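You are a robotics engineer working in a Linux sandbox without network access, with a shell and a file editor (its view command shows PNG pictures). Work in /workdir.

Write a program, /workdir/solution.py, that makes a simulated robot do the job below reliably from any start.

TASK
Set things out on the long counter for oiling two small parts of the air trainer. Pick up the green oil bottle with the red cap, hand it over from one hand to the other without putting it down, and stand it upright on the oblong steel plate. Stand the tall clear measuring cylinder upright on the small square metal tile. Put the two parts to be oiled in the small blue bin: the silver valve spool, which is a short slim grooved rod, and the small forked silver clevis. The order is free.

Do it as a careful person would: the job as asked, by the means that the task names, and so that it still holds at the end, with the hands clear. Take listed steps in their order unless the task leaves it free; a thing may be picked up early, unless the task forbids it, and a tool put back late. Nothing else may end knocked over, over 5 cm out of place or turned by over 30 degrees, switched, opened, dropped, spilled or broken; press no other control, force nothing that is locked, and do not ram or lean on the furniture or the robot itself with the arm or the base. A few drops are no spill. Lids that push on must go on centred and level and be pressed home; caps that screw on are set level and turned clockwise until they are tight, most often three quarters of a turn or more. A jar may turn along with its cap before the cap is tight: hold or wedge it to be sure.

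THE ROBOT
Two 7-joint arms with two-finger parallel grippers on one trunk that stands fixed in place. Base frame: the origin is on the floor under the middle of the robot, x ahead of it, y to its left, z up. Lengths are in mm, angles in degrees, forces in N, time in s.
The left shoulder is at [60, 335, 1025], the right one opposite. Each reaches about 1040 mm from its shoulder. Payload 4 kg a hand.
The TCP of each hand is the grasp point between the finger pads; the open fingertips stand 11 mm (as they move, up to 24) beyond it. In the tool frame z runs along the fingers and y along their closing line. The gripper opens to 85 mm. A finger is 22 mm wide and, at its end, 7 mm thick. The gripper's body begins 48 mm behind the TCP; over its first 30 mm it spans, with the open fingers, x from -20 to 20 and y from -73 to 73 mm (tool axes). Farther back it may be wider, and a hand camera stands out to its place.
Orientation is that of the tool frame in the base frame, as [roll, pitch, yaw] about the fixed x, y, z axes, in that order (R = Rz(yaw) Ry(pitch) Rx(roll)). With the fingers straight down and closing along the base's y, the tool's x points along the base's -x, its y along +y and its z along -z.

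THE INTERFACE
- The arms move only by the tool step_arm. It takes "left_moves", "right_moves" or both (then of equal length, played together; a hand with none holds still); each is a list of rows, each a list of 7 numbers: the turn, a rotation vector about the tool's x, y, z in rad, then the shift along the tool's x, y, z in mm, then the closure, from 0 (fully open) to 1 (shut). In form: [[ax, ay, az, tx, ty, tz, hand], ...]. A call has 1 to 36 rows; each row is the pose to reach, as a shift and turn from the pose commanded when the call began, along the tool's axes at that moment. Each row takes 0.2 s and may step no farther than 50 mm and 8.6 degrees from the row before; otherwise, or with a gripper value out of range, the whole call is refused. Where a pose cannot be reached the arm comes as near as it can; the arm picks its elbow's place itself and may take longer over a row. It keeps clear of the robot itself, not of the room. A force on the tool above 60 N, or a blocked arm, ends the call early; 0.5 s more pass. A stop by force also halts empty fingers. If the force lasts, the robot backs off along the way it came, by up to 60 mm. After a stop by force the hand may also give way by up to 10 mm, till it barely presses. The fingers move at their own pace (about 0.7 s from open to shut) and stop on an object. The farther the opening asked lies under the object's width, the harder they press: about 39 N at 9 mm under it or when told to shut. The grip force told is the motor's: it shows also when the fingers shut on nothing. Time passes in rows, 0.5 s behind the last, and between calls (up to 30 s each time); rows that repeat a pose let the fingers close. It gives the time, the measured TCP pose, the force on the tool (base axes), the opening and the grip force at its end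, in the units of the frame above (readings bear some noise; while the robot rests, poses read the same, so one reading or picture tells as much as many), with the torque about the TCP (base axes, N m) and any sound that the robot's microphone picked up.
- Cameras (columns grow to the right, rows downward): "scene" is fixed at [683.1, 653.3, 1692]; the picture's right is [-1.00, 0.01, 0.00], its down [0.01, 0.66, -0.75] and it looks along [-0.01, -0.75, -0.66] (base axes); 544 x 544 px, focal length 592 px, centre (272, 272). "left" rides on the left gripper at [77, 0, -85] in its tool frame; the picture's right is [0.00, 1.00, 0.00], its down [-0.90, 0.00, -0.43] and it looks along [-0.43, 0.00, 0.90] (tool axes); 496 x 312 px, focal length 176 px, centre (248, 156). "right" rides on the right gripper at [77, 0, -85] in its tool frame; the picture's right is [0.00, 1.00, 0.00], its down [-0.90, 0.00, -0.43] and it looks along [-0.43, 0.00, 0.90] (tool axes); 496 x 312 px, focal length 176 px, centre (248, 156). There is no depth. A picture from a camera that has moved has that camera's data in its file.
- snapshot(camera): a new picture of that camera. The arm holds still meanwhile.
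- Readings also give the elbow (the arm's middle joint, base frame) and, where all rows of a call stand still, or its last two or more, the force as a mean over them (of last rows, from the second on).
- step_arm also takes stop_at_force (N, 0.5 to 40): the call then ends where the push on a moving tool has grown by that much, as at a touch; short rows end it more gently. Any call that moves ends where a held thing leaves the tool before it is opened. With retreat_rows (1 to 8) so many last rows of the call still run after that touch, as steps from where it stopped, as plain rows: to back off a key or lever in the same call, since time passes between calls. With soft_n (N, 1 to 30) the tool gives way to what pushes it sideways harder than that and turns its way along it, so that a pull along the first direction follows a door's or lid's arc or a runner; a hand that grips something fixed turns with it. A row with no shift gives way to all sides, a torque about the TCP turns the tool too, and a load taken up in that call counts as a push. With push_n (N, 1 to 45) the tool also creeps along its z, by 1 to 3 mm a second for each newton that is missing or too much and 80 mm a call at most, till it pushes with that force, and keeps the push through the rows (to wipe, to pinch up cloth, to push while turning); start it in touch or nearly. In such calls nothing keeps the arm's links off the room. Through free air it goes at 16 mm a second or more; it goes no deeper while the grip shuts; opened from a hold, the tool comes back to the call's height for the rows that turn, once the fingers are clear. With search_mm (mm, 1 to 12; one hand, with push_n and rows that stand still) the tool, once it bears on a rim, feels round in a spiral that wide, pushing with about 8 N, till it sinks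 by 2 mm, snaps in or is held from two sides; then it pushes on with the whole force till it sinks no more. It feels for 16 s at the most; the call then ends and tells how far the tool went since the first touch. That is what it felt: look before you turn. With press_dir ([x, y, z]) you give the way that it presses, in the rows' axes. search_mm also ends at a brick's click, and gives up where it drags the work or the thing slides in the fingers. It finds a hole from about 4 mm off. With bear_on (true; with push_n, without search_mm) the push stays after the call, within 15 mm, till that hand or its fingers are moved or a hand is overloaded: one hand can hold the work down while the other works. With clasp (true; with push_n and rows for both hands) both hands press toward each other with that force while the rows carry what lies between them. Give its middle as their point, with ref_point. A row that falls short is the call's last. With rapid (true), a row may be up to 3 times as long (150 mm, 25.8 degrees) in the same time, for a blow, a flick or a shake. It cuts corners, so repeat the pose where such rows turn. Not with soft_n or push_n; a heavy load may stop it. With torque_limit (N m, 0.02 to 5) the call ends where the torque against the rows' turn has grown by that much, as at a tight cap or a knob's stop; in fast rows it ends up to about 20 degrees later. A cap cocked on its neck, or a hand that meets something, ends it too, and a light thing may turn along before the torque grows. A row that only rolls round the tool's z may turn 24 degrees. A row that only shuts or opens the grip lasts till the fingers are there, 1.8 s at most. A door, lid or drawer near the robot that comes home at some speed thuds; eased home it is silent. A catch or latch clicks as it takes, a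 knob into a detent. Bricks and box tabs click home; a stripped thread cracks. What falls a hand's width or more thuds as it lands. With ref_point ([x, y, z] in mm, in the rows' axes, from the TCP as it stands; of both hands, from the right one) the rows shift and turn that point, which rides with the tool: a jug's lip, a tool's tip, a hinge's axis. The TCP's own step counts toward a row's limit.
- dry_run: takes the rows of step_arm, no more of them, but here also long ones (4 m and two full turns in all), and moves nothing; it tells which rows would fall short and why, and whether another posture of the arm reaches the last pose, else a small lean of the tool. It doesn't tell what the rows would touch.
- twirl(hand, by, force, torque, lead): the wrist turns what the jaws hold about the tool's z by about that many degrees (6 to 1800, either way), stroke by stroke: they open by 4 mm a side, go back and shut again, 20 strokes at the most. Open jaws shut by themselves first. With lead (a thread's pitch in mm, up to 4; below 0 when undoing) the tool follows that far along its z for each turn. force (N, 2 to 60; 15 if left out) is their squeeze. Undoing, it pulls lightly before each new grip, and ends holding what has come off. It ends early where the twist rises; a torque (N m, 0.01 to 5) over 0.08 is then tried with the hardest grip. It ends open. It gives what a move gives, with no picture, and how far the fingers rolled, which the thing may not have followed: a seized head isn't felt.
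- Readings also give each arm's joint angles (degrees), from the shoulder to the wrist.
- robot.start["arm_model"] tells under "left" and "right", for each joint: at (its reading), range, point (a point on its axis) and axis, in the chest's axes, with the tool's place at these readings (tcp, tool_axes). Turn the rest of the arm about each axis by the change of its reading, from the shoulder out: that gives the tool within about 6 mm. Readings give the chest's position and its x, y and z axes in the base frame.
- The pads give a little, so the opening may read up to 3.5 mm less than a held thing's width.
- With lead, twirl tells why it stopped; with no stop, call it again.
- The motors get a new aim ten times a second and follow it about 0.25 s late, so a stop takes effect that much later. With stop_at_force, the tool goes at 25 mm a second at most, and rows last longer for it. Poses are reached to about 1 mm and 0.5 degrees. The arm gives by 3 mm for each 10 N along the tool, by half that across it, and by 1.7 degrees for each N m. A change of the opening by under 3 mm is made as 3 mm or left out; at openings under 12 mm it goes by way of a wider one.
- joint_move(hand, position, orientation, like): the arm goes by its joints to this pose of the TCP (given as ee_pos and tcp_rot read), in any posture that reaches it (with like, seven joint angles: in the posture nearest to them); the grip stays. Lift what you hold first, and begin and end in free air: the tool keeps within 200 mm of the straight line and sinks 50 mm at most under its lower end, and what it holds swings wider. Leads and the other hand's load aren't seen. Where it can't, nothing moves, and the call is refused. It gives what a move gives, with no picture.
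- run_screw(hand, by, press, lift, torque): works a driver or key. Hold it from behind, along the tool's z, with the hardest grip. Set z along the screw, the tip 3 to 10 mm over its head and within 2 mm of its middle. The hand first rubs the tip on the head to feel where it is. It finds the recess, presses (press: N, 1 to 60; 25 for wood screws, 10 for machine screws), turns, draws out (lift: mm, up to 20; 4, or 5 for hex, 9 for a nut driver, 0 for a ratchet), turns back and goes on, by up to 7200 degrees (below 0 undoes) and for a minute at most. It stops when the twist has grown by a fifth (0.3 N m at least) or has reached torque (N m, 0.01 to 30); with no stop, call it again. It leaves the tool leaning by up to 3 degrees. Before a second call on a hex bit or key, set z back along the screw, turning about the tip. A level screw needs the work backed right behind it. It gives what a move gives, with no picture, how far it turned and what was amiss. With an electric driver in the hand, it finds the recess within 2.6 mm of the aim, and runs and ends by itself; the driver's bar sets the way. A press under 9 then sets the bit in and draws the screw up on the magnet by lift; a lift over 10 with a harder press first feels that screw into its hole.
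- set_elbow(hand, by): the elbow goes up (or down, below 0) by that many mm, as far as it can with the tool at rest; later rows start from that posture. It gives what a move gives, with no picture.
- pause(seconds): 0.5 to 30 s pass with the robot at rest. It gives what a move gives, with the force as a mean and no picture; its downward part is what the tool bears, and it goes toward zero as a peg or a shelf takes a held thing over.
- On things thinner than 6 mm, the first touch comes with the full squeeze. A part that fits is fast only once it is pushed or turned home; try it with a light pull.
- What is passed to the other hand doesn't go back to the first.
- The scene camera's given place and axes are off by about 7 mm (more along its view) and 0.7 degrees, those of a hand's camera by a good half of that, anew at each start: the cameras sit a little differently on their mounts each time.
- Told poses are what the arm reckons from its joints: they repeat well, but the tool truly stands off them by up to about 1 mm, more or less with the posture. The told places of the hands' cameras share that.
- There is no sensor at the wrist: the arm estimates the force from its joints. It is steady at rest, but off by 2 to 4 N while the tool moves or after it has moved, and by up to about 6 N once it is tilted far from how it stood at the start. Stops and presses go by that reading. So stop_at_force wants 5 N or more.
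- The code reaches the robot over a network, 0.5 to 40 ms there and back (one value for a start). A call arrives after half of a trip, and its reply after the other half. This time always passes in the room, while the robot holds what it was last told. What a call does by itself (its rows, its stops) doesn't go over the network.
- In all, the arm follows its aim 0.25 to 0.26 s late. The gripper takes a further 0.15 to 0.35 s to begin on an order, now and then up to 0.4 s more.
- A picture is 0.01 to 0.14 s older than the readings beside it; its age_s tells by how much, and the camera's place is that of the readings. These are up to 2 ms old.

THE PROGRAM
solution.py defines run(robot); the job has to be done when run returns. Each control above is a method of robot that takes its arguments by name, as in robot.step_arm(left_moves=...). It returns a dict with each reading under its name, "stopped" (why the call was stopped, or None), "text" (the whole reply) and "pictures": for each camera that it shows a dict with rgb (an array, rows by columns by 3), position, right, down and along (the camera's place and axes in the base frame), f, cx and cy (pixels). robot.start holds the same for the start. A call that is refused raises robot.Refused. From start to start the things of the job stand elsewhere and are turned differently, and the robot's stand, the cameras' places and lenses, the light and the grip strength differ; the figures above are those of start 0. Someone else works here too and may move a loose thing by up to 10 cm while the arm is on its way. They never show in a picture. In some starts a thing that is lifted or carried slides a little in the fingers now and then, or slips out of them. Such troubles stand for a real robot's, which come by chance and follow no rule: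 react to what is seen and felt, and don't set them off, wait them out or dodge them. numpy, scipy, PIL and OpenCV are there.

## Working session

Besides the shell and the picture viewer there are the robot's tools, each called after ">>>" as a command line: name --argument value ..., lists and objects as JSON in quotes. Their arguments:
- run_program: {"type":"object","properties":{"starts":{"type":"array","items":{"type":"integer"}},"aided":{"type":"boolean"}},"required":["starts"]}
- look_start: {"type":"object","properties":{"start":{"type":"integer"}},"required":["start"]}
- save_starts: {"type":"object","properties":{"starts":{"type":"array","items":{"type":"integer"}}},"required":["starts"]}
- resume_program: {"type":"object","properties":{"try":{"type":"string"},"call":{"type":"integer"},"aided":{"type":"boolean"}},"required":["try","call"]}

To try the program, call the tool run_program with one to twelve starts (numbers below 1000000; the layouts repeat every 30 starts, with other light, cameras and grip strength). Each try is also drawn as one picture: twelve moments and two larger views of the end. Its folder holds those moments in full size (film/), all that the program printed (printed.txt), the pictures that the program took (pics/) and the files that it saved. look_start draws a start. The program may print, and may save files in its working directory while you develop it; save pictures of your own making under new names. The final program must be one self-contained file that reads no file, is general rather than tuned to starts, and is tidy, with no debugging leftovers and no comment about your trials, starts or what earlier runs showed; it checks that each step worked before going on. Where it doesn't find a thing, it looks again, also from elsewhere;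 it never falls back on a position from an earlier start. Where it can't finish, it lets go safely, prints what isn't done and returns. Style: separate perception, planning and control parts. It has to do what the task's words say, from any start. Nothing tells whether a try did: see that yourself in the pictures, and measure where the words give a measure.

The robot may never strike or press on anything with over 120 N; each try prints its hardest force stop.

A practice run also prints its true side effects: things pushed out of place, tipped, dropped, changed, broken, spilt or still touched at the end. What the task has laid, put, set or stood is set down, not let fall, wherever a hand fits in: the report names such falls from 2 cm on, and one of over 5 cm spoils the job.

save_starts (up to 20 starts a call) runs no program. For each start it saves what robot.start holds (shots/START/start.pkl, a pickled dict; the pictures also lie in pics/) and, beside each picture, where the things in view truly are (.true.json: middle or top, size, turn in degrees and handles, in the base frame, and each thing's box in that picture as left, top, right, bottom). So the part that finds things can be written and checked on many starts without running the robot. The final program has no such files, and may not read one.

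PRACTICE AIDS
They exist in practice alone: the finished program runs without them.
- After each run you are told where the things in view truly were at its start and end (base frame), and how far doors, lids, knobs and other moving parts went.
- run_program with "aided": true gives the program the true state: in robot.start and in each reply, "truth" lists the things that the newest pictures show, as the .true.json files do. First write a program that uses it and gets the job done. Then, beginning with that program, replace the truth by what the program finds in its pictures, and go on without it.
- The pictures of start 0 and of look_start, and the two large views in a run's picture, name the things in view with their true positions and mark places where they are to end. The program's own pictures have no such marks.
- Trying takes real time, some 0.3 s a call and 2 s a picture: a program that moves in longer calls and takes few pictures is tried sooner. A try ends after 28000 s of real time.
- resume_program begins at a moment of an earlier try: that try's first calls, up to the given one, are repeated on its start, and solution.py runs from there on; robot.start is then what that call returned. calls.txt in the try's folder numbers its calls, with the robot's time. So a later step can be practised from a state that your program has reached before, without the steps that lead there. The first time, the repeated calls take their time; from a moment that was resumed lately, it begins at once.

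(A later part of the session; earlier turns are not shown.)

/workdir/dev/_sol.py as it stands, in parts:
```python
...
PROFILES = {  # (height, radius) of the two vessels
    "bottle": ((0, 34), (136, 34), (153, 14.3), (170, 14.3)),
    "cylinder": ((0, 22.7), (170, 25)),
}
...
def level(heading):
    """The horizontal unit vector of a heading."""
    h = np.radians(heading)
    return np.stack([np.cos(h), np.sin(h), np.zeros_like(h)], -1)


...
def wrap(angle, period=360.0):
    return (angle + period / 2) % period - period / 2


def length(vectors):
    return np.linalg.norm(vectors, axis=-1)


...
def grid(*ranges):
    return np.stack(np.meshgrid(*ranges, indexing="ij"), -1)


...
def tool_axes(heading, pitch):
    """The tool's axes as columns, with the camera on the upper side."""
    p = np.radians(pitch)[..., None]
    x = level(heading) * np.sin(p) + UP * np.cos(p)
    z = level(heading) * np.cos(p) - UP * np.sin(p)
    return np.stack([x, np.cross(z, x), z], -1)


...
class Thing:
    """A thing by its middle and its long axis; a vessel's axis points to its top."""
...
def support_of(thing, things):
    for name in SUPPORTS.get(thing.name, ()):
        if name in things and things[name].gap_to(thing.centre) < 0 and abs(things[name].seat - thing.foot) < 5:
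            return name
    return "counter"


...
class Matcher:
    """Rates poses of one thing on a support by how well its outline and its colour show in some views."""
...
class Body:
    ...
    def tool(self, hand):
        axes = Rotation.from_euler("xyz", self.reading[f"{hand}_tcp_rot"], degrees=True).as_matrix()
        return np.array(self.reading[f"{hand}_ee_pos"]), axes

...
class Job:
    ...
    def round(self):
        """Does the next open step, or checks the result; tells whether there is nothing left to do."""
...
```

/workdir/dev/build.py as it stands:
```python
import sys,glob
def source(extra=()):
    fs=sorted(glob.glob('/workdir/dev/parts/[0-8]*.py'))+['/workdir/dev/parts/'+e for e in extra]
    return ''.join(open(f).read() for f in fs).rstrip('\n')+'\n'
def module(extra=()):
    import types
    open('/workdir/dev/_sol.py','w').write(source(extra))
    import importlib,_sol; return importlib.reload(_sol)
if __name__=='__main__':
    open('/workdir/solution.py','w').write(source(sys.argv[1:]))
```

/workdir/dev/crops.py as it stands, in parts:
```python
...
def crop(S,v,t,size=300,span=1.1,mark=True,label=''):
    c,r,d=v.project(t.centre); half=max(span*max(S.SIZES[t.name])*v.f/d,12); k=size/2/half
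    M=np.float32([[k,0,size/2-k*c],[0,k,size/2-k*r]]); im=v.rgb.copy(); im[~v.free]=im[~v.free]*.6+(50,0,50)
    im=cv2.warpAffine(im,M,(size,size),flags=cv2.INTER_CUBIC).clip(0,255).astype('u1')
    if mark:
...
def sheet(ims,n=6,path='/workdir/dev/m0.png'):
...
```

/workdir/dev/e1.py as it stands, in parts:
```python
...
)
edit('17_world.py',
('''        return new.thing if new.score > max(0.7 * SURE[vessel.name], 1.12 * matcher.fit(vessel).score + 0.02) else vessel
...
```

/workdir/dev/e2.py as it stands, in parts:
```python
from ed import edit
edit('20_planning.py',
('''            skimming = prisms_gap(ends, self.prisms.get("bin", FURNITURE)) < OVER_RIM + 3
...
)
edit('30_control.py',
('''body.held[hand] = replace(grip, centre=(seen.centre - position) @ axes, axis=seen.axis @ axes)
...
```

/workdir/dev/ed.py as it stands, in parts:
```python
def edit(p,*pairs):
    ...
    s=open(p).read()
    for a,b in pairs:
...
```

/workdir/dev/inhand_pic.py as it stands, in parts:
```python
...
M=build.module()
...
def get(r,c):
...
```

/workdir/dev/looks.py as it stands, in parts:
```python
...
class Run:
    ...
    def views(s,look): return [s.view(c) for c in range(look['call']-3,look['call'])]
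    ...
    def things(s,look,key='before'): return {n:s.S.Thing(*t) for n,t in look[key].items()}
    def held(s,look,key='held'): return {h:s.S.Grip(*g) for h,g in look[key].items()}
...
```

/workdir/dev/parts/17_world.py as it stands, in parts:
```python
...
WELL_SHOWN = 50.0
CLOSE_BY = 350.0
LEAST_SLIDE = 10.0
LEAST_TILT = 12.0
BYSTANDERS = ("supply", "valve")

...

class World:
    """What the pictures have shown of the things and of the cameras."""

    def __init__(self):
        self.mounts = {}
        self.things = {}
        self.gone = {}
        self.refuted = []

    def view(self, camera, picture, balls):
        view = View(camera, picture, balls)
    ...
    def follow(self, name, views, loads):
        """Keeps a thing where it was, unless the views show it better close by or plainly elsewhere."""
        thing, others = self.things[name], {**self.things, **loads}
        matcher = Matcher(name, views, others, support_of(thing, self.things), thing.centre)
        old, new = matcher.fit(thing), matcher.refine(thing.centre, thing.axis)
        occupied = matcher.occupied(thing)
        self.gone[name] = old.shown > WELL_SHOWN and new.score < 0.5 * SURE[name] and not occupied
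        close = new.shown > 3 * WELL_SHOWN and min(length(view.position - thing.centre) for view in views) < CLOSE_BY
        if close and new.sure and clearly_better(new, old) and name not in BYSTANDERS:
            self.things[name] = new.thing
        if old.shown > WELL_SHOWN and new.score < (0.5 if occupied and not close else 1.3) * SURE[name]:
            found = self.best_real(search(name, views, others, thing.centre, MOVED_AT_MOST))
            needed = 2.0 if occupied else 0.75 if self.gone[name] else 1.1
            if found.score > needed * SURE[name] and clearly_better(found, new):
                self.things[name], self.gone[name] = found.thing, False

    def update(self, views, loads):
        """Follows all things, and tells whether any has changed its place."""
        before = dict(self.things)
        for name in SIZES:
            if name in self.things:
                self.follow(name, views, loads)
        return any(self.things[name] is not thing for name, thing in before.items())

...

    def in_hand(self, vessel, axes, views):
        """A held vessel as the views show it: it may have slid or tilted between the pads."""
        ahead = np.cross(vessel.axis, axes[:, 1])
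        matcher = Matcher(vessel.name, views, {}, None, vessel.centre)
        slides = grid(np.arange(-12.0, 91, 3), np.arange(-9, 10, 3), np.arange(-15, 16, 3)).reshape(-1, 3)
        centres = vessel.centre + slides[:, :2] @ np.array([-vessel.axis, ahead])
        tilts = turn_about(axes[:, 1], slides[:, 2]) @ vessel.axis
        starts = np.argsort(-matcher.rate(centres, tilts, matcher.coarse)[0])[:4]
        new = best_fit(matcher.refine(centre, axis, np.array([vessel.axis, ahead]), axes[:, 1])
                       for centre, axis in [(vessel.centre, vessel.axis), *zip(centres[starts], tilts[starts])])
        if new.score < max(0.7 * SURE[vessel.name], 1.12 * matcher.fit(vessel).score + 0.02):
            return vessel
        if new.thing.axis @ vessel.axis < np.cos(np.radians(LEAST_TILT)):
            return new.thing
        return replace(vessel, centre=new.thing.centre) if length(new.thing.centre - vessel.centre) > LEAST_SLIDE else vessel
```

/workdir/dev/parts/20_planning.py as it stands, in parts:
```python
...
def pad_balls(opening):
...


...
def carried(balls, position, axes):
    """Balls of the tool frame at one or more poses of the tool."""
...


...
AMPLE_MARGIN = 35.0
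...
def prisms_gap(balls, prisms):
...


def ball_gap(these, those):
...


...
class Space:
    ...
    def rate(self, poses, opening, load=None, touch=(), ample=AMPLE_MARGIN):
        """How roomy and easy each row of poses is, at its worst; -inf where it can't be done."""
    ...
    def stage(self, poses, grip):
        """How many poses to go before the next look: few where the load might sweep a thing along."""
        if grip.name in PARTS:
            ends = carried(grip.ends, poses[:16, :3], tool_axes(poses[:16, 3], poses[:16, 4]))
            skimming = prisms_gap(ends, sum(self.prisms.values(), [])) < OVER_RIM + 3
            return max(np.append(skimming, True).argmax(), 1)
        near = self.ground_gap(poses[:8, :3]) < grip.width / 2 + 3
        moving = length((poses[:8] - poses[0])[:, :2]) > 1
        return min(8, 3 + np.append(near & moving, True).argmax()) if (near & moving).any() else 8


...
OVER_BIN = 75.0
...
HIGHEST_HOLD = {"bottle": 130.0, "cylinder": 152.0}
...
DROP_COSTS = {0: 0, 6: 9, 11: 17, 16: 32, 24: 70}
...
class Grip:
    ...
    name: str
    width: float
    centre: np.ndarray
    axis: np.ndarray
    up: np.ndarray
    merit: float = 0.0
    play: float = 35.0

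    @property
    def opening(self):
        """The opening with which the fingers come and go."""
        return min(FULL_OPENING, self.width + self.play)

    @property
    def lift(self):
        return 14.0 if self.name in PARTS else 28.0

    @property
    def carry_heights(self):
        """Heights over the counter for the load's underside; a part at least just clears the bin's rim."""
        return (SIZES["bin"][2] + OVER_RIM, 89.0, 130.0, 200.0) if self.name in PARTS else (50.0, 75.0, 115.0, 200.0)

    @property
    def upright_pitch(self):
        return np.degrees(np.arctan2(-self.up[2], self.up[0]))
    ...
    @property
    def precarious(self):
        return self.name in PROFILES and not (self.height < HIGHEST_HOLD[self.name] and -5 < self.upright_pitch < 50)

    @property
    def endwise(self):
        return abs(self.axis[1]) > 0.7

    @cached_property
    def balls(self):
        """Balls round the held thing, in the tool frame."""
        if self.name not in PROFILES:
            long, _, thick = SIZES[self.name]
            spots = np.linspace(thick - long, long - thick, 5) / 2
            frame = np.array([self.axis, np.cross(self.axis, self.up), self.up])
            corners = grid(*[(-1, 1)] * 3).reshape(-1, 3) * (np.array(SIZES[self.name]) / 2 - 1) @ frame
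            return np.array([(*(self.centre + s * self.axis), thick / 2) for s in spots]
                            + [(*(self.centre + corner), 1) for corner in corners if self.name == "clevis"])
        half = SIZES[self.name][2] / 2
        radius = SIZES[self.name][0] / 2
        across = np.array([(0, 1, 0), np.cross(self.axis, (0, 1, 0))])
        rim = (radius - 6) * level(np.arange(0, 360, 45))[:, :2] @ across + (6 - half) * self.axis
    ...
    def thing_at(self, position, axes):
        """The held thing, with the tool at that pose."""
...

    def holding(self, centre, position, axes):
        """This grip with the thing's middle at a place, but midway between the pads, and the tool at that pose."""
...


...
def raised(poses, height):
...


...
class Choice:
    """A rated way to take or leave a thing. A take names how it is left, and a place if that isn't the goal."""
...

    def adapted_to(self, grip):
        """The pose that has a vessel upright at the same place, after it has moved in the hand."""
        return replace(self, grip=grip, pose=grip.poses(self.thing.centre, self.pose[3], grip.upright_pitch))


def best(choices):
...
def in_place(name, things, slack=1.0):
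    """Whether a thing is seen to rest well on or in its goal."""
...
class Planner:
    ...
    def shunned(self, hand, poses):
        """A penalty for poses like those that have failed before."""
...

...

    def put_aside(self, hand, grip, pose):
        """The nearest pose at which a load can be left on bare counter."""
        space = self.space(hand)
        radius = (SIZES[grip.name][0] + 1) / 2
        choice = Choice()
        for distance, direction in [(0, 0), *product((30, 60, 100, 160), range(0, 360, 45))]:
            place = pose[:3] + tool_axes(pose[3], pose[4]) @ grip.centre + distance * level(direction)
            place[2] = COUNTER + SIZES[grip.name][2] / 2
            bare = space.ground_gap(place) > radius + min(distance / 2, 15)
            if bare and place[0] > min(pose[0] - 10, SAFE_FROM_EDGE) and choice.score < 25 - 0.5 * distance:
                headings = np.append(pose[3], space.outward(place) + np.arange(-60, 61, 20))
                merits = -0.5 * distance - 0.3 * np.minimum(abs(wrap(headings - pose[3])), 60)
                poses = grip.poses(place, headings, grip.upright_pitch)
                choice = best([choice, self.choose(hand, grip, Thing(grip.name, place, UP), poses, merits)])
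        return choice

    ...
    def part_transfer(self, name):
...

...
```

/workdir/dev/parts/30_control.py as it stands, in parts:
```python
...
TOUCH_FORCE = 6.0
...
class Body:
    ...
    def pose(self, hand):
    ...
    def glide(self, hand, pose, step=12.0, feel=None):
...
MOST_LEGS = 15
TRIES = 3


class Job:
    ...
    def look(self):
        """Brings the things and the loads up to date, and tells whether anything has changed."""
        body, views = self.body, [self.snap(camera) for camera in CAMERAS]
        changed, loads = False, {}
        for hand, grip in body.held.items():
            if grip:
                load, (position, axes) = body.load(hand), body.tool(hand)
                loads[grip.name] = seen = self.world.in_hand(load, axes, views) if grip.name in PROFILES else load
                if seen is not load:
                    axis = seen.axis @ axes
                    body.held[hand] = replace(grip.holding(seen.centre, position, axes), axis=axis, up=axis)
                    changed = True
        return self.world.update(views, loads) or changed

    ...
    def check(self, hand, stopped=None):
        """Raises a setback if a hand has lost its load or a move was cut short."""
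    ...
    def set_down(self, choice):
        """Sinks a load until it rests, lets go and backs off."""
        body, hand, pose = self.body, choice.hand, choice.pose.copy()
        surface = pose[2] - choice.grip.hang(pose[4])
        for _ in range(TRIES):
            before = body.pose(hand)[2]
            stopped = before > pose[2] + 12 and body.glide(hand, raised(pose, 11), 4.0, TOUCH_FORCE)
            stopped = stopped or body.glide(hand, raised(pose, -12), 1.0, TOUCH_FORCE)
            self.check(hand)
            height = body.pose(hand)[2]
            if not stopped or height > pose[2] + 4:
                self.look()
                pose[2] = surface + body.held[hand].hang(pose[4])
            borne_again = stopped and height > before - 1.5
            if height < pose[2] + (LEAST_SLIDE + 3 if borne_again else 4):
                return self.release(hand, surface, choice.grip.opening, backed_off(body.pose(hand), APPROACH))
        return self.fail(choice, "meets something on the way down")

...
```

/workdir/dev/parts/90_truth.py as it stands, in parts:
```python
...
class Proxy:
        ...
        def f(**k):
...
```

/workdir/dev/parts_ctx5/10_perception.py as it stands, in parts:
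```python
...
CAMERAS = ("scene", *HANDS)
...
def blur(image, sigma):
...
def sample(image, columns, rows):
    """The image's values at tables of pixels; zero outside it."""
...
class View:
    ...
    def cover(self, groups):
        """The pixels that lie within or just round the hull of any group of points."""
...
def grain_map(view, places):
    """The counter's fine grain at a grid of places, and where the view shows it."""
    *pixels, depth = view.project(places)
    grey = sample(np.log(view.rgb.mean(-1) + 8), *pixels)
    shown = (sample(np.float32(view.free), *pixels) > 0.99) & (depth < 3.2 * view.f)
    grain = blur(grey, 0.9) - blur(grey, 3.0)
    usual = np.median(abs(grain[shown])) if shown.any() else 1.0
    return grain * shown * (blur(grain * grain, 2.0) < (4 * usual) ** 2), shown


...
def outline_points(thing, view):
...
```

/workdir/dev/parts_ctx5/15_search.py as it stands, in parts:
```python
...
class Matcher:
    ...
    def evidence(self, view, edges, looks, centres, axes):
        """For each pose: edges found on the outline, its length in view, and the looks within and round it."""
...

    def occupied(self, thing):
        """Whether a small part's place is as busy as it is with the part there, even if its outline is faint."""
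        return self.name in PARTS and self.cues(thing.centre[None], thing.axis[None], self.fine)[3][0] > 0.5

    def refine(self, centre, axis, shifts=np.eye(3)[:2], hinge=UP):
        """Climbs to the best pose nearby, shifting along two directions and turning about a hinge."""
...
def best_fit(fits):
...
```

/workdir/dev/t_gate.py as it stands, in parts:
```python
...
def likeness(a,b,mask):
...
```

```bash
cd /workdir/dev; export OMP_NUM_THREADS=1 OPENBLAS_NUM_THREADS=1; cat > thing_pic.py <<'E'
import sys,numpy as np,cv2
from inhand_pic import M,get
from crops import crop,sheet
ims=[]
for a in sys.argv[1:]:
    r,c,n=a.split(':'); k,B,views=get(r,int(c)); things={x:M.Thing(*t) for x,t in k['before'].items()}
    loads={g[0]:M.Thing(g[0],B.tool(h)[0]+B.tool(h)[1]@g[2],B.tool(h)[1]@g[3]) for h,g in k['held_after'].items()}
    ths=[M.Thing(*k[w][n]) for w in('before','after')]
    for vs in [[v] for v in views]+[views]:
        m=M.Matcher(n,vs,{**things,**loads},M.support_of(ths[0],things),ths[0].centre)
        print(a,[v.camera for v in vs],[(round(float(f.score),2),round(float(f.shown))) for f in map(m.fit,ths)],[round(float(M.length(v.position-ths[0].centre))) for v in vs])
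    for t in ths: ims+=[crop(M,v,t,220,label=a[4:]) for v in views]
sheet(ims)
E
python3 thing_pic.py 016_start32:130:clevis 016_start32:158:bin 016_start30:238:spool 012_start6:173:plate
```

```text
016_start32:130:clevis ['scene'] [(0.14, 49), (0.22, 76)] [1171]
016_start32:130:clevis ['left'] [(0.0, 0), (0.0, 0)] [236]
016_start32:130:clevis ['right'] [(0.21, 118), (0.26, 119)] [623]
016_start32:130:clevis ['scene', 'left', 'right'] [(0.24, 167), (0.31, 195)] [1171, 236, 623]
016_start32:158:bin ['scene'] [(0.13, 30), (0.35, 111)] [1378]
016_start32:158:bin ['left'] [(0.0, 0), (0.0, 0)] [338]
016_start32:158:bin ['right'] [(0.0, 23), (0.0, 0)] [427]
016_start32:158:bin ['scene', 'left', 'right'] [(0.18, 53), (0.35, 111)] [1378, 338, 427]
016_start30:238:spool ['scene'] [(0.0, 0), (0.0, 0)] [1253]
016_start30:238:spool ['left'] [(0.0, 0), (0.0, 0)] [589]
016_start30:238:spool ['right'] [(0.17, 292), (0.41, 303)] [291]
016_start30:238:spool ['scene', 'left', 'right'] [(0.17, 292), (0.41, 303)] [1253, 589, 291]
012_start6:173:plate ['scene'] [(0.28, 234), (0.37, 230)] [1160]
012_start6:173:plate ['left'] [(0.0, 0), (0.0, 0)] [199]
012_start6:173:plate ['right'] [(0.0, 0), (0.01, 3)] [599]
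012_start6:173:plate ['scene', 'left', 'right'] [(0.28, 234), (0.37, 233)] [1160, 199, 599]
```

View /workdir/dev/m0.png

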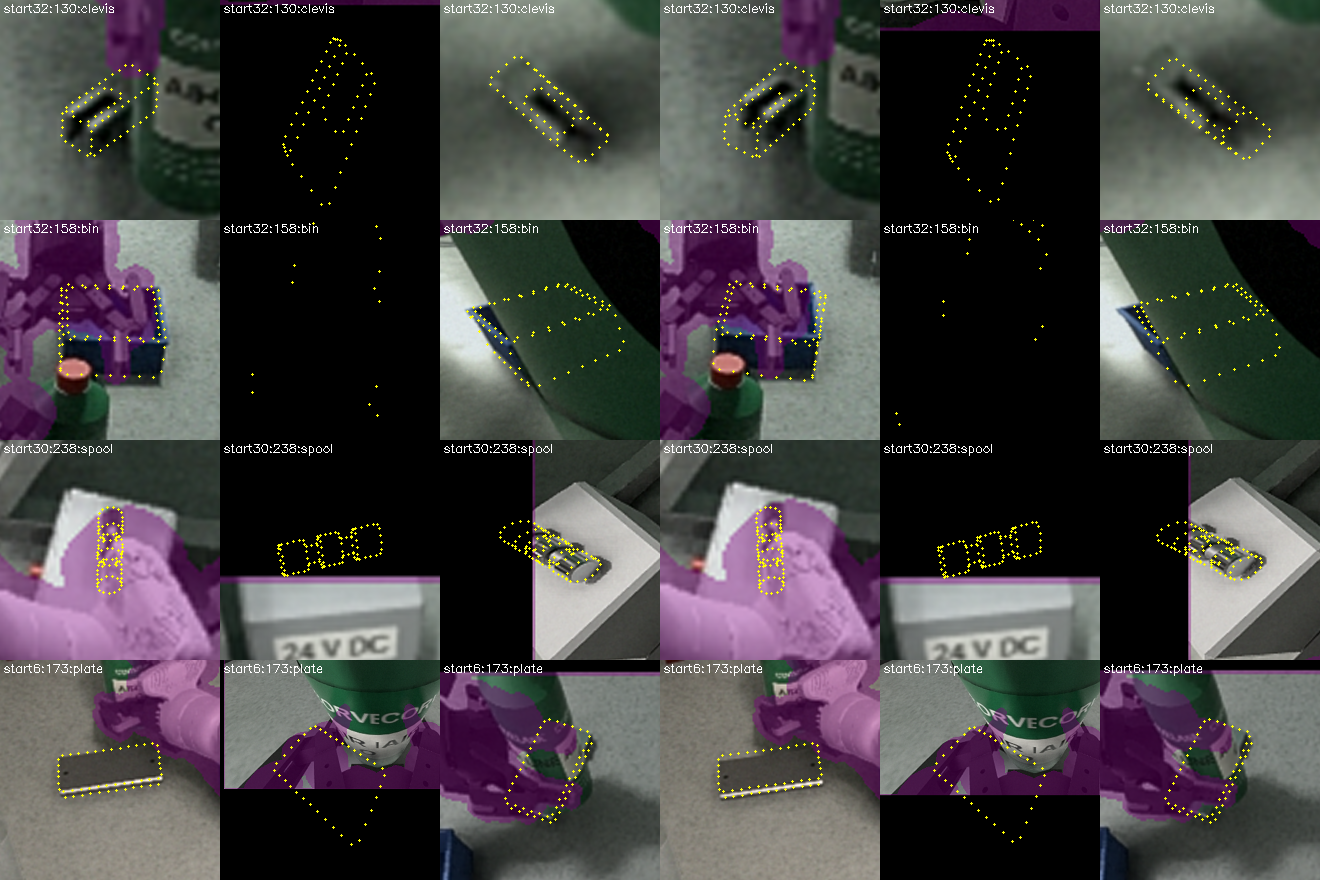

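```bash
cd /workdir/dev; export OMP_NUM_THREADS=1 OPENBLAS_NUM_THREADS=1; cat > e3.py <<'E'
from ed import edit
import re
p='parts/17_world.py'; s=open(p).read()
a=s.index('    def in_hand(')
s=s[:a]+'''    def in_hand(self, vessel, hand, axes, views):
        """A held vessel as the views show it: it may have slid down between the pads."""
        camera = CAMERAS.index(hand)
        if self.last_views and likeness(vessel, views[camera], self.last_views[camera]) > 0.5:
            return vessel
        matcher = Matcher(vessel.name, views, {}, None, vessel.centre)
        shifts = np.array([-vessel.axis, np.cross(vessel.axis, axes[:, 1])])
        centres = vessel.centre + grid(np.arange(0.0, 91, 3), np.arange(-6, 7, 3)).reshape(-1, 2) @ shifts
        starts = np.argsort(-matcher.rate(centres, np.tile(vessel.axis, (len(centres), 1)), matcher.coarse)[0])[:4]
        near, *far = (matcher.refine(centre, vessel.axis, shifts, axes[:, 1])
                      for centre in (vessel.centre, *centres[starts]))
        new = best_fit(far) if best_fit(far).score > 1.5 * near.score else near
        slid = new.sure and (new.thing.centre - vessel.centre) @ shifts[0] > LEAST_SLIDE
        return replace(vessel, centre=new.thing.centre) if slid else vessel


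'''
open(p,'w').write(s)
edit('17_world.py',
('LEAST_TILT = 12.0\n',''),
('''class World:''','''def likeness(thing, view, before):
    """How alike two views of one camera are within a thing's outline, up to 1."""
    mask = view.cover([outline_points(thing, view)]) & view.free & before.free
    a, b = ((blur(grey, 1.5) - blur(grey, 6.0))[mask] for grey in (view.grey, before.grey))
    return a @ b / np.sqrt((a @ a) * (b @ b) + 1e-9)


class World:'''),
('''        self.refuted = []
''','''        self.refuted = []
        self.last_views = None
'''),
('''        close = new.shown > 3 * WELL_SHOWN and min(length(view.position - thing.centre) for view in views) < CLOSE_BY
''','''        close = matcher.shown_within(CLOSE_BY, new.thing) > 3 * WELL_SHOWN
'''),
('''        before = dict(self.things)
''','''        before, self.last_views = dict(self.things), views
'''))
edit('15_search.py',
('''    def occupied(self, thing):''','''    def shown_within(self, distance, thing):
        """The length of a thing's outline in the views that were taken from within a distance."""
        return sum(self.evidence(view, *maps, thing.centre[None], thing.axis[None])[0, 1]
                   for view, maps in zip(self.views, self.fine) if length(view.position - thing.centre) < distance)

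    def occupied(self, thing):'''))
edit('10_perception.py',
('''    @cached_property
    def tints(self):''','''    @cached_property
    def grey(self):
        return np.log(self.rgb.mean(-1) + 8)

    @cached_property
    def tints(self):'''),
('grey = sample(np.log(view.rgb.mean(-1) + 8), *pixels)','grey = sample(view.grey, *pixels)'))
edit('30_control.py',
('''                loads[grip.name] = seen = self.world.in_hand(load, axes, views) if grip.name in PROFILES else load
                if seen is not load:
                    axis = seen.axis @ axes
                    body.held[hand] = replace(grip.holding(seen.centre, position, axes), axis=axis, up=axis)
                    changed = True
''','''                loads[grip.name] = seen = self.world.in_hand(load, hand, axes, views) if grip.name in PROFILES else load
                if seen is not load:
                    body.held[hand], changed = grip.holding(seen.centre, position, axes), True
'''),
('''            stopped = before > pose[2] + 12 and body.glide(hand, raised(pose, 11), 4.0, TOUCH_FORCE)
            stopped = stopped or body.glide(hand, raised(pose, -12), 1.0, TOUCH_FORCE)
            self.check(hand)
            height = body.pose(hand)[2]
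            if not stopped or height > pose[2] + 4:
                self.look()
                pose[2] = surface + body.held[hand].hang(pose[4])
            borne_again = stopped and height > before - 1.5
''','''            if before < pose[2] + 12 or not body.glide(hand, raised(pose, 11), 4.0, TOUCH_FORCE):
                body.glide(hand, raised(pose, -DEEPEST_SINK), 1.0, TOUCH_FORCE)
            self.check(hand)
            height = body.pose(hand)[2]
            if height > pose[2] + 4:
                self.look()
                pose[2] = surface + body.held[hand].hang(pose[4])
            borne_again = height > before - 1.5
'''),
('TRIES = 3\n','TRIES = 3\nDEEPEST_SINK = 60.0\n'))
p='parts/20_planning.py'; s=open(p).read()
a=s.index('    @cached_property\n    def with_spool_in_bin'); b=s.index('    def put_aside(')
s=s[:a]+'''    def bin_poses(self, hand, grip):
        """Poses at which a part can be let go in the bin, and their scores: the lower the better."""
        box, space = self.things["bin"], self.space(hand, grip.name)
        pitches = (90, 75, 60) if grip.endwise else (grip.upright_pitch,)
        options = []
        for turn, pitch, aside, ahead in product(range(0, 360, 45), pitches, range(-24, 25, 8), (0, 14)):
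            along, across = level(box.yaw + turn + np.array([0, 90]))
            if not (grip.endwise and ahead):
                shift = aside * along if grip.endwise else aside * across + ahead * along
                options.append(grip.poses(box.centre + shift, box.yaw + turn, pitch))
        options = np.array(options)
        options[:, 2] = box.seat + grip.hang(options[:, 4])
        poses, scores = [], []
        for drop, cost in DROP_COSTS.items():
            if np.max(scores, initial=-np.inf) < AMPLE_MARGIN - cost:
                rows = np.stack([raised(options, height) for height in (drop, 25, 45, OVER_BIN)], 1)
                poses.append(rows[:, 0])
                scores.append(space.rate(rows, grip.width + 6, grip, ("counter",), 8.0) - cost)
        poses = np.vstack(poses)
        return poses, np.concatenate(scores) - self.shunned(hand, poses)

    @cached_property
    def room_for_spool(self):
        """If the spool is still to be laid, the best ways to do it: their scores and the balls of the room needed."""
        take = "spool" in self.things and not in_place("spool", self.things) and self.part_transfer("spool")
        if not take:
            return None
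        poses, scores = self.bin_poses(take.hand, take.grip)
        top = np.argsort(-scores)[:30]
        return scores[top] - scores.max(), take.grip.ends_at(poses[top])

    def into_bin(self, hand, grip, heading=None):
        """The best pose at which to let a part go in the bin, leaving room for the other."""
        box = self.things["bin"]
        poses, scores = self.bin_poses(hand, grip)
        laid = carried(grip.balls, poses[:, :3], tool_axes(poses[:, 3], poses[:, 4]))
        if grip.name == "spool" and not in_place("clevis", self.things):
            scores += 0.7 * np.minimum(length((laid.mean(1)[:, :3] - box.centre)[:, :2]), 16)
        if grip.name == "clevis" and self.room_for_spool:
            losses, needed = self.room_for_spool
            laid[..., 2] -= (poses[:, 2] - grip.hang(poses[:, 4]) - box.seat)[:, None]
            scores += (losses - 3 * np.clip(8 - ball_gap(laid[:, None], needed), 0, 11)).max(-1)
        if heading is not None:
            outward = self.space(hand).outward(box.centre)
            scores -= 0.08 * abs(wrap(poses[:, 3] - outward) - wrap(heading - outward))
        return Choice(scores.max(), hand, grip, poses[scores.argmax()])

'''+s[b:]
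open(p,'w').write(s)
edit('20_planning.py',
('''    @property
    def ends(self):
        """Balls round the pads and the held thing."""
        return np.vstack([pad_balls(self.width), self.balls])

    def hang(self, pitch):
        """How far the load or the fingertips reach below the TCP."""
        ends = carried(self.ends, np.zeros(3), tool_axes(0.0, pitch))
''','''    def ends_at(self, poses):
        """Balls round the pads and the held thing at poses of the hand."""
        balls = np.vstack([pad_balls(self.width), self.balls])
        return carried(balls, poses[..., :3], tool_axes(poses[..., 3], poses[..., 4]))

    def hang(self, pitch):
        """How far the load or the fingertips reach below the TCP."""
        ends = self.ends_at(np.multiply.outer(pitch, (0, 0, 0, 0, 1)))
'''),
('''            ends = carried(grip.ends, poses[:16, :3], tool_axes(poses[:16, 3], poses[:16, 4]))
            skimming = prisms_gap(ends, sum(''','''            skimming = prisms_gap(grip.ends_at(poses[:16]), sum('''),
('''        return self.name in PROFILES and not (self.height < HIGHEST_HOLD[self.name] and -5 < self.upright_pitch < 50)
''','''        return self.height > HIGHEST_HOLD.get(self.name, np.inf)
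'''),
('''    @property
    def thing(self):
        return self.grip.thing_at(self.pose[:3], tool_axes(*self.pose[3:]))

    def adapted_to(self, grip):
        """The pose that has a vessel upright at the same place, after it has moved in the hand."""
        return replace(self, grip=grip, pose=grip.poses(self.thing.centre, self.pose[3], grip.upright_pitch))
''','''    def adapted_to(self, grip):
        """The pose that has the thing at the same place, after it has slid in the hand."""
        thing = self.grip.thing_at(self.pose[:3], tool_axes(*self.pose[3:]))
        return replace(self, grip=grip, pose=grip.poses(thing.centre, *self.pose[3:]))
'''))
E
python3 e3.py; grep -n "\.thing\b" parts/20_planning.py parts/30_control.py; time python3 t_plan.py | sed 's/ over 52-52//g; s/\[[0-9]* z[0-9]*\]//g'
```

```text
0:  | bot l 18 h88 meet 16  rec 8 56 p14  | cyl r 30  | cle l 25 drop 0  | spo l 0 drop 11  9s
1:  | bot l 7 DRAW32 h88 meet 21  rec 9 75 p18  | cyl r 36  | cle l 16 drop -0  | spo l -0 drop 11  10s
2:  | bot r 8 ASIDE [ 755. -140.]  | bot l 8 h88 meet 15  rec 7 67 p18  | cyl r 31  | cle l 21 drop -0  | spo l -2 drop 11  23s
3:  | cyl r 34  | bot l 6 DRAW35 h88 meet 20  rec 9 64 p18  | cle l 24 drop 0  | spo l -1 drop 11  9s
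4:  | bot l -3 DRAW74 h88 meet 20  rec 9 64 p18  | cyl l 32  | cle l 21 drop -0  | spo l 1 drop 6  7s
5:  | cle l 21 drop -0  | bot l 18 h88 meet 20  rec 9 93 p18  | cyl l 36  | spo l 0 drop 11  8s
6:  | bot r 10 h88 meet 12  rec 10 -43 p18  | cyl l 36  | cle l 23 drop 0  | spo l -0 drop 11  7s
7:  | bot r 17 h88 meet 23  rec 13 -47 p18  | cyl l 34  | cle l 12 drop -0  | spo l 9 drop 6  7s
8:  | bot r -3 h35 meet 13  rec 5 -47 p22  | cle r 21 drop -0  | cyl r 36  | spo l -3 drop 6  6s
9:  | cle l 23 drop 0  | cyl l 36  | bot l 9 DRAW24 h88 meet 18  rec 9 76 p18  | spo l 5 drop 11  8s
10:  | bot r 2 h35 meet 8  rec 5 -27 p22  | cyl l 36  | cle r 22 drop 6  | spo l -2 drop 6  11s
11:  | cyl l 36  | bot r 14 h88 meet 11  rec 11 -31 p18  | cle l 18 drop 0  | spo l -2 drop 11  9s
12:  | cyl l 33  | bot l 18 h88 meet 15  rec 11 71 p18  | cle r 23 drop 0  | spo l -0 drop 11  9s
13:  | bot r 19 h88 meet 21  rec 16 -91 p18  | cyl l 36  | cle r 21 drop -0  | spo l -2 drop 6  8s
14:  | cyl l 35  | cle l 20 drop 0  | bot l 19 h88 meet 18  rec 10 88 p18  | spo l 5 drop 11  10s
15:  | cyl r 33  | bot l 7 DRAW34 h88 meet 21  rec 10 63 p18  | cle r 4 drop 16  | spo l -14 drop 16  10s
16:  | cyl l 32  | bot l 14 h88 meet 16  rec 9 79 p18  | cle l 23 drop 0  | spo l 3 drop 11  9s
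17:  | bot r 14 h88 meet 12  rec 11 -42 p18  | cyl l 28  | cle l 26 drop 0  | spo l -0 drop 11  9s
18:  | cyl l 36  | cle l 21 drop 0  | bot r 15 h88 meet 22  rec 10 -54 p18  | spo l 5 drop 11  9s
19:  | bot r 15 h88 meet 18  rec 14 -94 p18  | cyl r 35  | cle r 21 drop 0  | spo l 2 drop 11  9s
real	1m37.025s
user	2m54.381s
sys	0m11.299s
```

```bash
cd /workdir/dev; ls; wc -l parts/*.py; python3 build.py 90_truth.py; wc -l ../solution.py
```

```text
_sol.py
base.py
build.py
corr.py
crops.py
cross.py
data.py
e1.py
e2.py
e3.py
ed.py
gaps.py
grips.py
heights.py
inhand.pkl
inhand_pic.py
jumps.py
k2.py
kin.py
kin2.py
looks.py
losses.py
m0.png
m1.png
montage.py
ortho.py
parts
parts_ctx5
resume.py
show.py
sketch.py
slides.py
slides2.py
state.py
t19.py
t_cal.py
t_find.py
t_follow.py
t_gate.py
t_inhand.py
t_inhand2.py
t_plan.py
t_profile.py
t_replay.py
t_tight.py
t_track.py
t_track2.py
t_v.py
t_why.py
thing_pic.py
tilts.py
truth.py
   174 parts/00_head.py
   264 parts/10_perception.py
   178 parts/15_search.py
   106 parts/17_world.py
   866 parts/20_planning.py
   466 parts/30_control.py
    66 parts/90_truth.py
  2120 total
2120 ../solution.py
```

```bash
cd /workdir/dev; cat parts/00_head.py; cat parts/17_world.py
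```

```text
"""Sets out the oil bottle, the measuring cylinder, the valve spool and the clevis.

Lengths are in mm and angles in degrees, in the base frame. A hand's pose is
[x, y, z, heading, pitch]: the fingers point along the heading, pitched below
the horizontal, and their closing line is level.
"""

from collections import namedtuple
from contextlib import suppress
from dataclasses import dataclass, replace
from functools import cached_property
from itertools import combinations, permutations, product

import cv2
import numpy as np
from scipy.optimize import least_squares
from scipy.sparse.csgraph import dijkstra
from scipy.spatial.transform import Rotation

# --------------------------------------------------------------------------
# The things and the robot
# --------------------------------------------------------------------------

COUNTER = 900.0
WORK_AREA = ((404, 1080), (-780, 440))
TRAINER_FRONT = 580.0
TRAINER_GAP = 92.0
BIN_FLOOR = 3.0
BIN_INSIDE = 52.5
FULL_OPENING = 85.0
HANDS = ("left", "right")
OTHER = {"left": "right", "right": "left"}
UP = np.array([0.0, 0.0, 1.0])

SIZES = {  # in the order in which they are looked for, the plainest first
    "bottle": (68, 68, 170),
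    "bin": (120, 120, 50),
    "valve": (52, 36, 36),
    "supply": (126, 80, 75),
    "plate": (140, 70, 12),
    "tile": (64, 64, 9),
    "clevis": (51, 20, 20),
    "spool": (70, 16, 16),
    "cylinder": (50, 50, 170),
}
PROFILES = {  # (height, radius) of the two vessels
    "bottle": ((0, 34), (136, 34), (153, 14.3), (170, 14.3)),
    "cylinder": ((0, 22.7), (170, 25)),
}
PARTS = ("clevis", "spool")
WEIGHTS = {"bottle": 4.5, "cylinder": 1.5, "clevis": 1.0, "spool": 1.0}
GOALS = {"bottle": "plate", "cylinder": "tile", "clevis": "bin", "spool": "bin"}
SUPPORTS = {name: ("supply", "bin", "plate", "tile") for name in PARTS} | {name: ("plate", "tile") for name in PROFILES}


def level(heading):
    """The horizontal unit vector of a heading."""
    h = np.radians(heading)
    return np.stack([np.cos(h), np.sin(h), np.zeros_like(h)], -1)


def heading_of(vector):
    return np.degrees(np.arctan2(vector[..., 1], vector[..., 0]))


def wrap(angle, period=360.0):
    return (angle + period / 2) % period - period / 2


def length(vectors):
    return np.linalg.norm(vectors, axis=-1)


def unit(vectors):
    return vectors / np.maximum(length(vectors), 1e-9)[..., None]


def grid(*ranges):
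    return np.stack(np.meshgrid(*ranges, indexing="ij"), -1)


def turn_about(axis, degrees):
    k = np.cross(np.eye(3), axis)
    angle = np.radians(degrees)[..., None, None]
    return np.eye(3) + np.sin(angle) * k + (1 - np.cos(angle)) * (k @ k)


def tool_axes(heading, pitch):
    """The tool's axes as columns, with the camera on the upper side."""
    p = np.radians(pitch)[..., None]
    x = level(heading) * np.sin(p) + UP * np.cos(p)
    z = level(heading) * np.cos(p) - UP * np.sin(p)
    return np.stack([x, np.cross(z, x), z], -1)


def pose_of(position, axes):
    angles = heading_of(axes[..., 1]) + 90, np.degrees(np.arctan2(-axes[..., 2, 2], axes[..., 2, 0]))
    return np.concatenate([position, np.stack([wrap(angles[0]), angles[1]], -1)], -1)


def pose_change(start, goal):
    return np.concatenate([(goal - start)[..., :3], wrap((goal - start)[..., 3:])], -1)


def radius_at(name, height):
    return np.interp(height, *zip(*PROFILES[name]))


@dataclass
class Thing:
    """A thing by its middle and its long axis; a vessel's axis points to its top."""

    name: str
    centre: np.ndarray
    axis: np.ndarray

    @property
    def yaw(self):
        return heading_of(self.axis)

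    @property
    def standing(self):
        return self.name in PROFILES and self.axis[2] > 0.7

    @property
    def size(self):
        size = np.array(SIZES[self.name], float)
        return size[::-1] if self.name in PROFILES and not self.standing else size

    @property
    def foot(self):
        return self.centre[2] - self.size[2] / 2

    @property
    def top(self):
        return self.centre[2] + self.size[2] / 2

    @property
    def seat(self):
        """The height at which other things rest on it or in it."""
        return self.foot + BIN_FLOOR if self.name == "bin" else self.top

    def gap_to(self, places):
        """How far places lie outside its outline, seen from above."""
        offsets = (places - self.centre) @ turn_about(UP, self.yaw)
        if self.standing:
            return length(offsets[..., :2]) - self.size[0] / 2
        outside = abs(offsets[..., :2]) - self.size[:2] / 2
        return length(np.maximum(outside, 0)) + np.minimum(outside.max(-1), 0)


def upright(name, place, surface):
    """A vessel standing at a place on a surface of the given height."""
    return Thing(name, np.array([place[0], place[1], surface + SIZES[name][2] / 2]), UP)


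def come_to_rest(thing, surface):
    """A thing as it rests on a surface once it is let go."""
    axis = UP if thing.name in PROFILES else level(thing.yaw)
    return replace(upright(thing.name, thing.centre, surface), axis=axis)


def support_of(thing, things):
    for name in SUPPORTS.get(thing.name, ()):
        if name in things and things[name].gap_to(thing.centre) < 0 and abs(things[name].seat - thing.foot) < 5:
            return name
    return "counter"


def trainer_side(things):
    """The trainer stands to the left of the supply box."""
    return things["supply"].centre[1] + TRAINER_GAP if "supply" in things else 300.0


# --------------------------------------------------------------------------
# Perception: keeping track of the things
# --------------------------------------------------------------------------

MOVED_AT_MOST = 135.0
WELL_SHOWN = 50.0
CLOSE_BY = 350.0
LEAST_SLIDE = 10.0
BYSTANDERS = ("supply", "valve")


def clearly_better(new, old):
    """Whether a fit beats another; the farther off it is, the better it has to match."""
    distance = min(length(new.thing.centre - old.thing.centre), 90)
    return new.score > (1.1 + distance / 100) * max(old.score, 0) + 0.02


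def likeness(thing, view, before):
    """How alike two views of one camera are within a thing's outline, up to 1."""
    mask = view.cover([outline_points(thing, view)]) & view.free & before.free
    a, b = ((blur(grey, 1.5) - blur(grey, 6.0))[mask] for grey in (view.grey, before.grey))
    return a @ b / np.sqrt((a @ a) * (b @ b) + 1e-9)


class World:
    """What the pictures have shown of the things and of the cameras."""

    def __init__(self):
        self.mounts = {}
        self.things = {}
        self.gone = {}
        self.refuted = []
        self.last_views = None

    def view(self, camera, picture, balls):
        view = View(camera, picture, balls)
        view.remount(self.mounts.get(camera, np.zeros(6)))
        return view

    def best_real(self, fits):
        """The best fit, but rather not one at a place where a close look has shown nothing."""
        def refuted(thing):
            return any(ghost.name == thing.name and length(ghost.centre - thing.centre) < 15 for ghost in self.refuted)

        return max(fits, key=lambda fit: (fit.sure and not refuted(fit.thing), fit.score), default=Fit())

    def find(self, names, views):
        """Searches the whole counter for things; the first views also tell how the cameras are mounted."""
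        self.mounts = self.mounts or calibrate(views)
        for name in names:
            fit = self.best_real(search(name, views, self.things))
            if name in PROFILES and fit.score < 1.5 * SURE[name]:
                fit = self.best_real([*search(name, views, self.things, lying=True), *filter(None, [fit])])
            if fit.sure:
                self.things[name] = fit.thing

    def follow(self, name, views, loads):
        """Keeps a thing where it was, unless the views show it better close by or plainly elsewhere."""
        thing, others = self.things[name], {**self.things, **loads}
        matcher = Matcher(name, views, others, support_of(thing, self.things), thing.centre)
        old, new = matcher.fit(thing), matcher.refine(thing.centre, thing.axis)
        occupied = matcher.occupied(thing)
        self.gone[name] = old.shown > WELL_SHOWN and new.score < 0.5 * SURE[name] and not occupied
        close = matcher.shown_within(CLOSE_BY, new.thing) > 3 * WELL_SHOWN
        if close and new.sure and clearly_better(new, old) and name not in BYSTANDERS:
            self.things[name] = new.thing
        if old.shown > WELL_SHOWN and new.score < (0.5 if occupied and not close else 1.3) * SURE[name]:
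            found = self.best_real(search(name, views, others, thing.centre, MOVED_AT_MOST))
            needed = 2.0 if occupied else 0.75 if self.gone[name] else 1.1
            if found.score > needed * SURE[name] and clearly_better(found, new):
                self.things[name], self.gone[name] = found.thing, False

    def update(self, views, loads):
        """Follows all things, and tells whether any has changed its place."""
        before, self.last_views = dict(self.things), views
        for name in SIZES:
            if name in self.things:
                self.follow(name, views, loads)
        return any(self.things[name] is not thing for name, thing in before.items())

    def forget(self, name):
        if name in self.things:
            self.refuted.append(self.things.pop(name))

    def confirm(self, name):
        """Forgets a thing if the last look has shown its place without it; tells whether it is still known."""
        if self.gone.get(name):
            self.forget(name)
        return name in self.things

    def in_hand(self, vessel, hand, axes, views):
        """A held vessel as the views show it: it may have slid down between the pads."""
        camera = CAMERAS.index(hand)
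        if self.last_views and likeness(vessel, views[camera], self.last_views[camera]) > 0.5:
            return vessel
        matcher = Matcher(vessel.name, views, {}, None, vessel.centre)
        shifts = np.array([-vessel.axis, np.cross(vessel.axis, axes[:, 1])])
        centres = vessel.centre + grid(np.arange(0.0, 91, 3), np.arange(-6, 7, 3)).reshape(-1, 2) @ shifts
        starts = np.argsort(-matcher.rate(centres, np.tile(vessel.axis, (len(centres), 1)), matcher.coarse)[0])[:4]
        near, *far = (matcher.refine(centre, vessel.axis, shifts, axes[:, 1])
                      for centre in (vessel.centre, *centres[starts]))
        new = best_fit(far) if best_fit(far).score > 1.5 * near.score else near
        slid = new.sure and (new.thing.centre - vessel.centre) @ shifts[0] > LEAST_SLIDE
        return replace(vessel, centre=new.thing.centre) if slid else vessel
```

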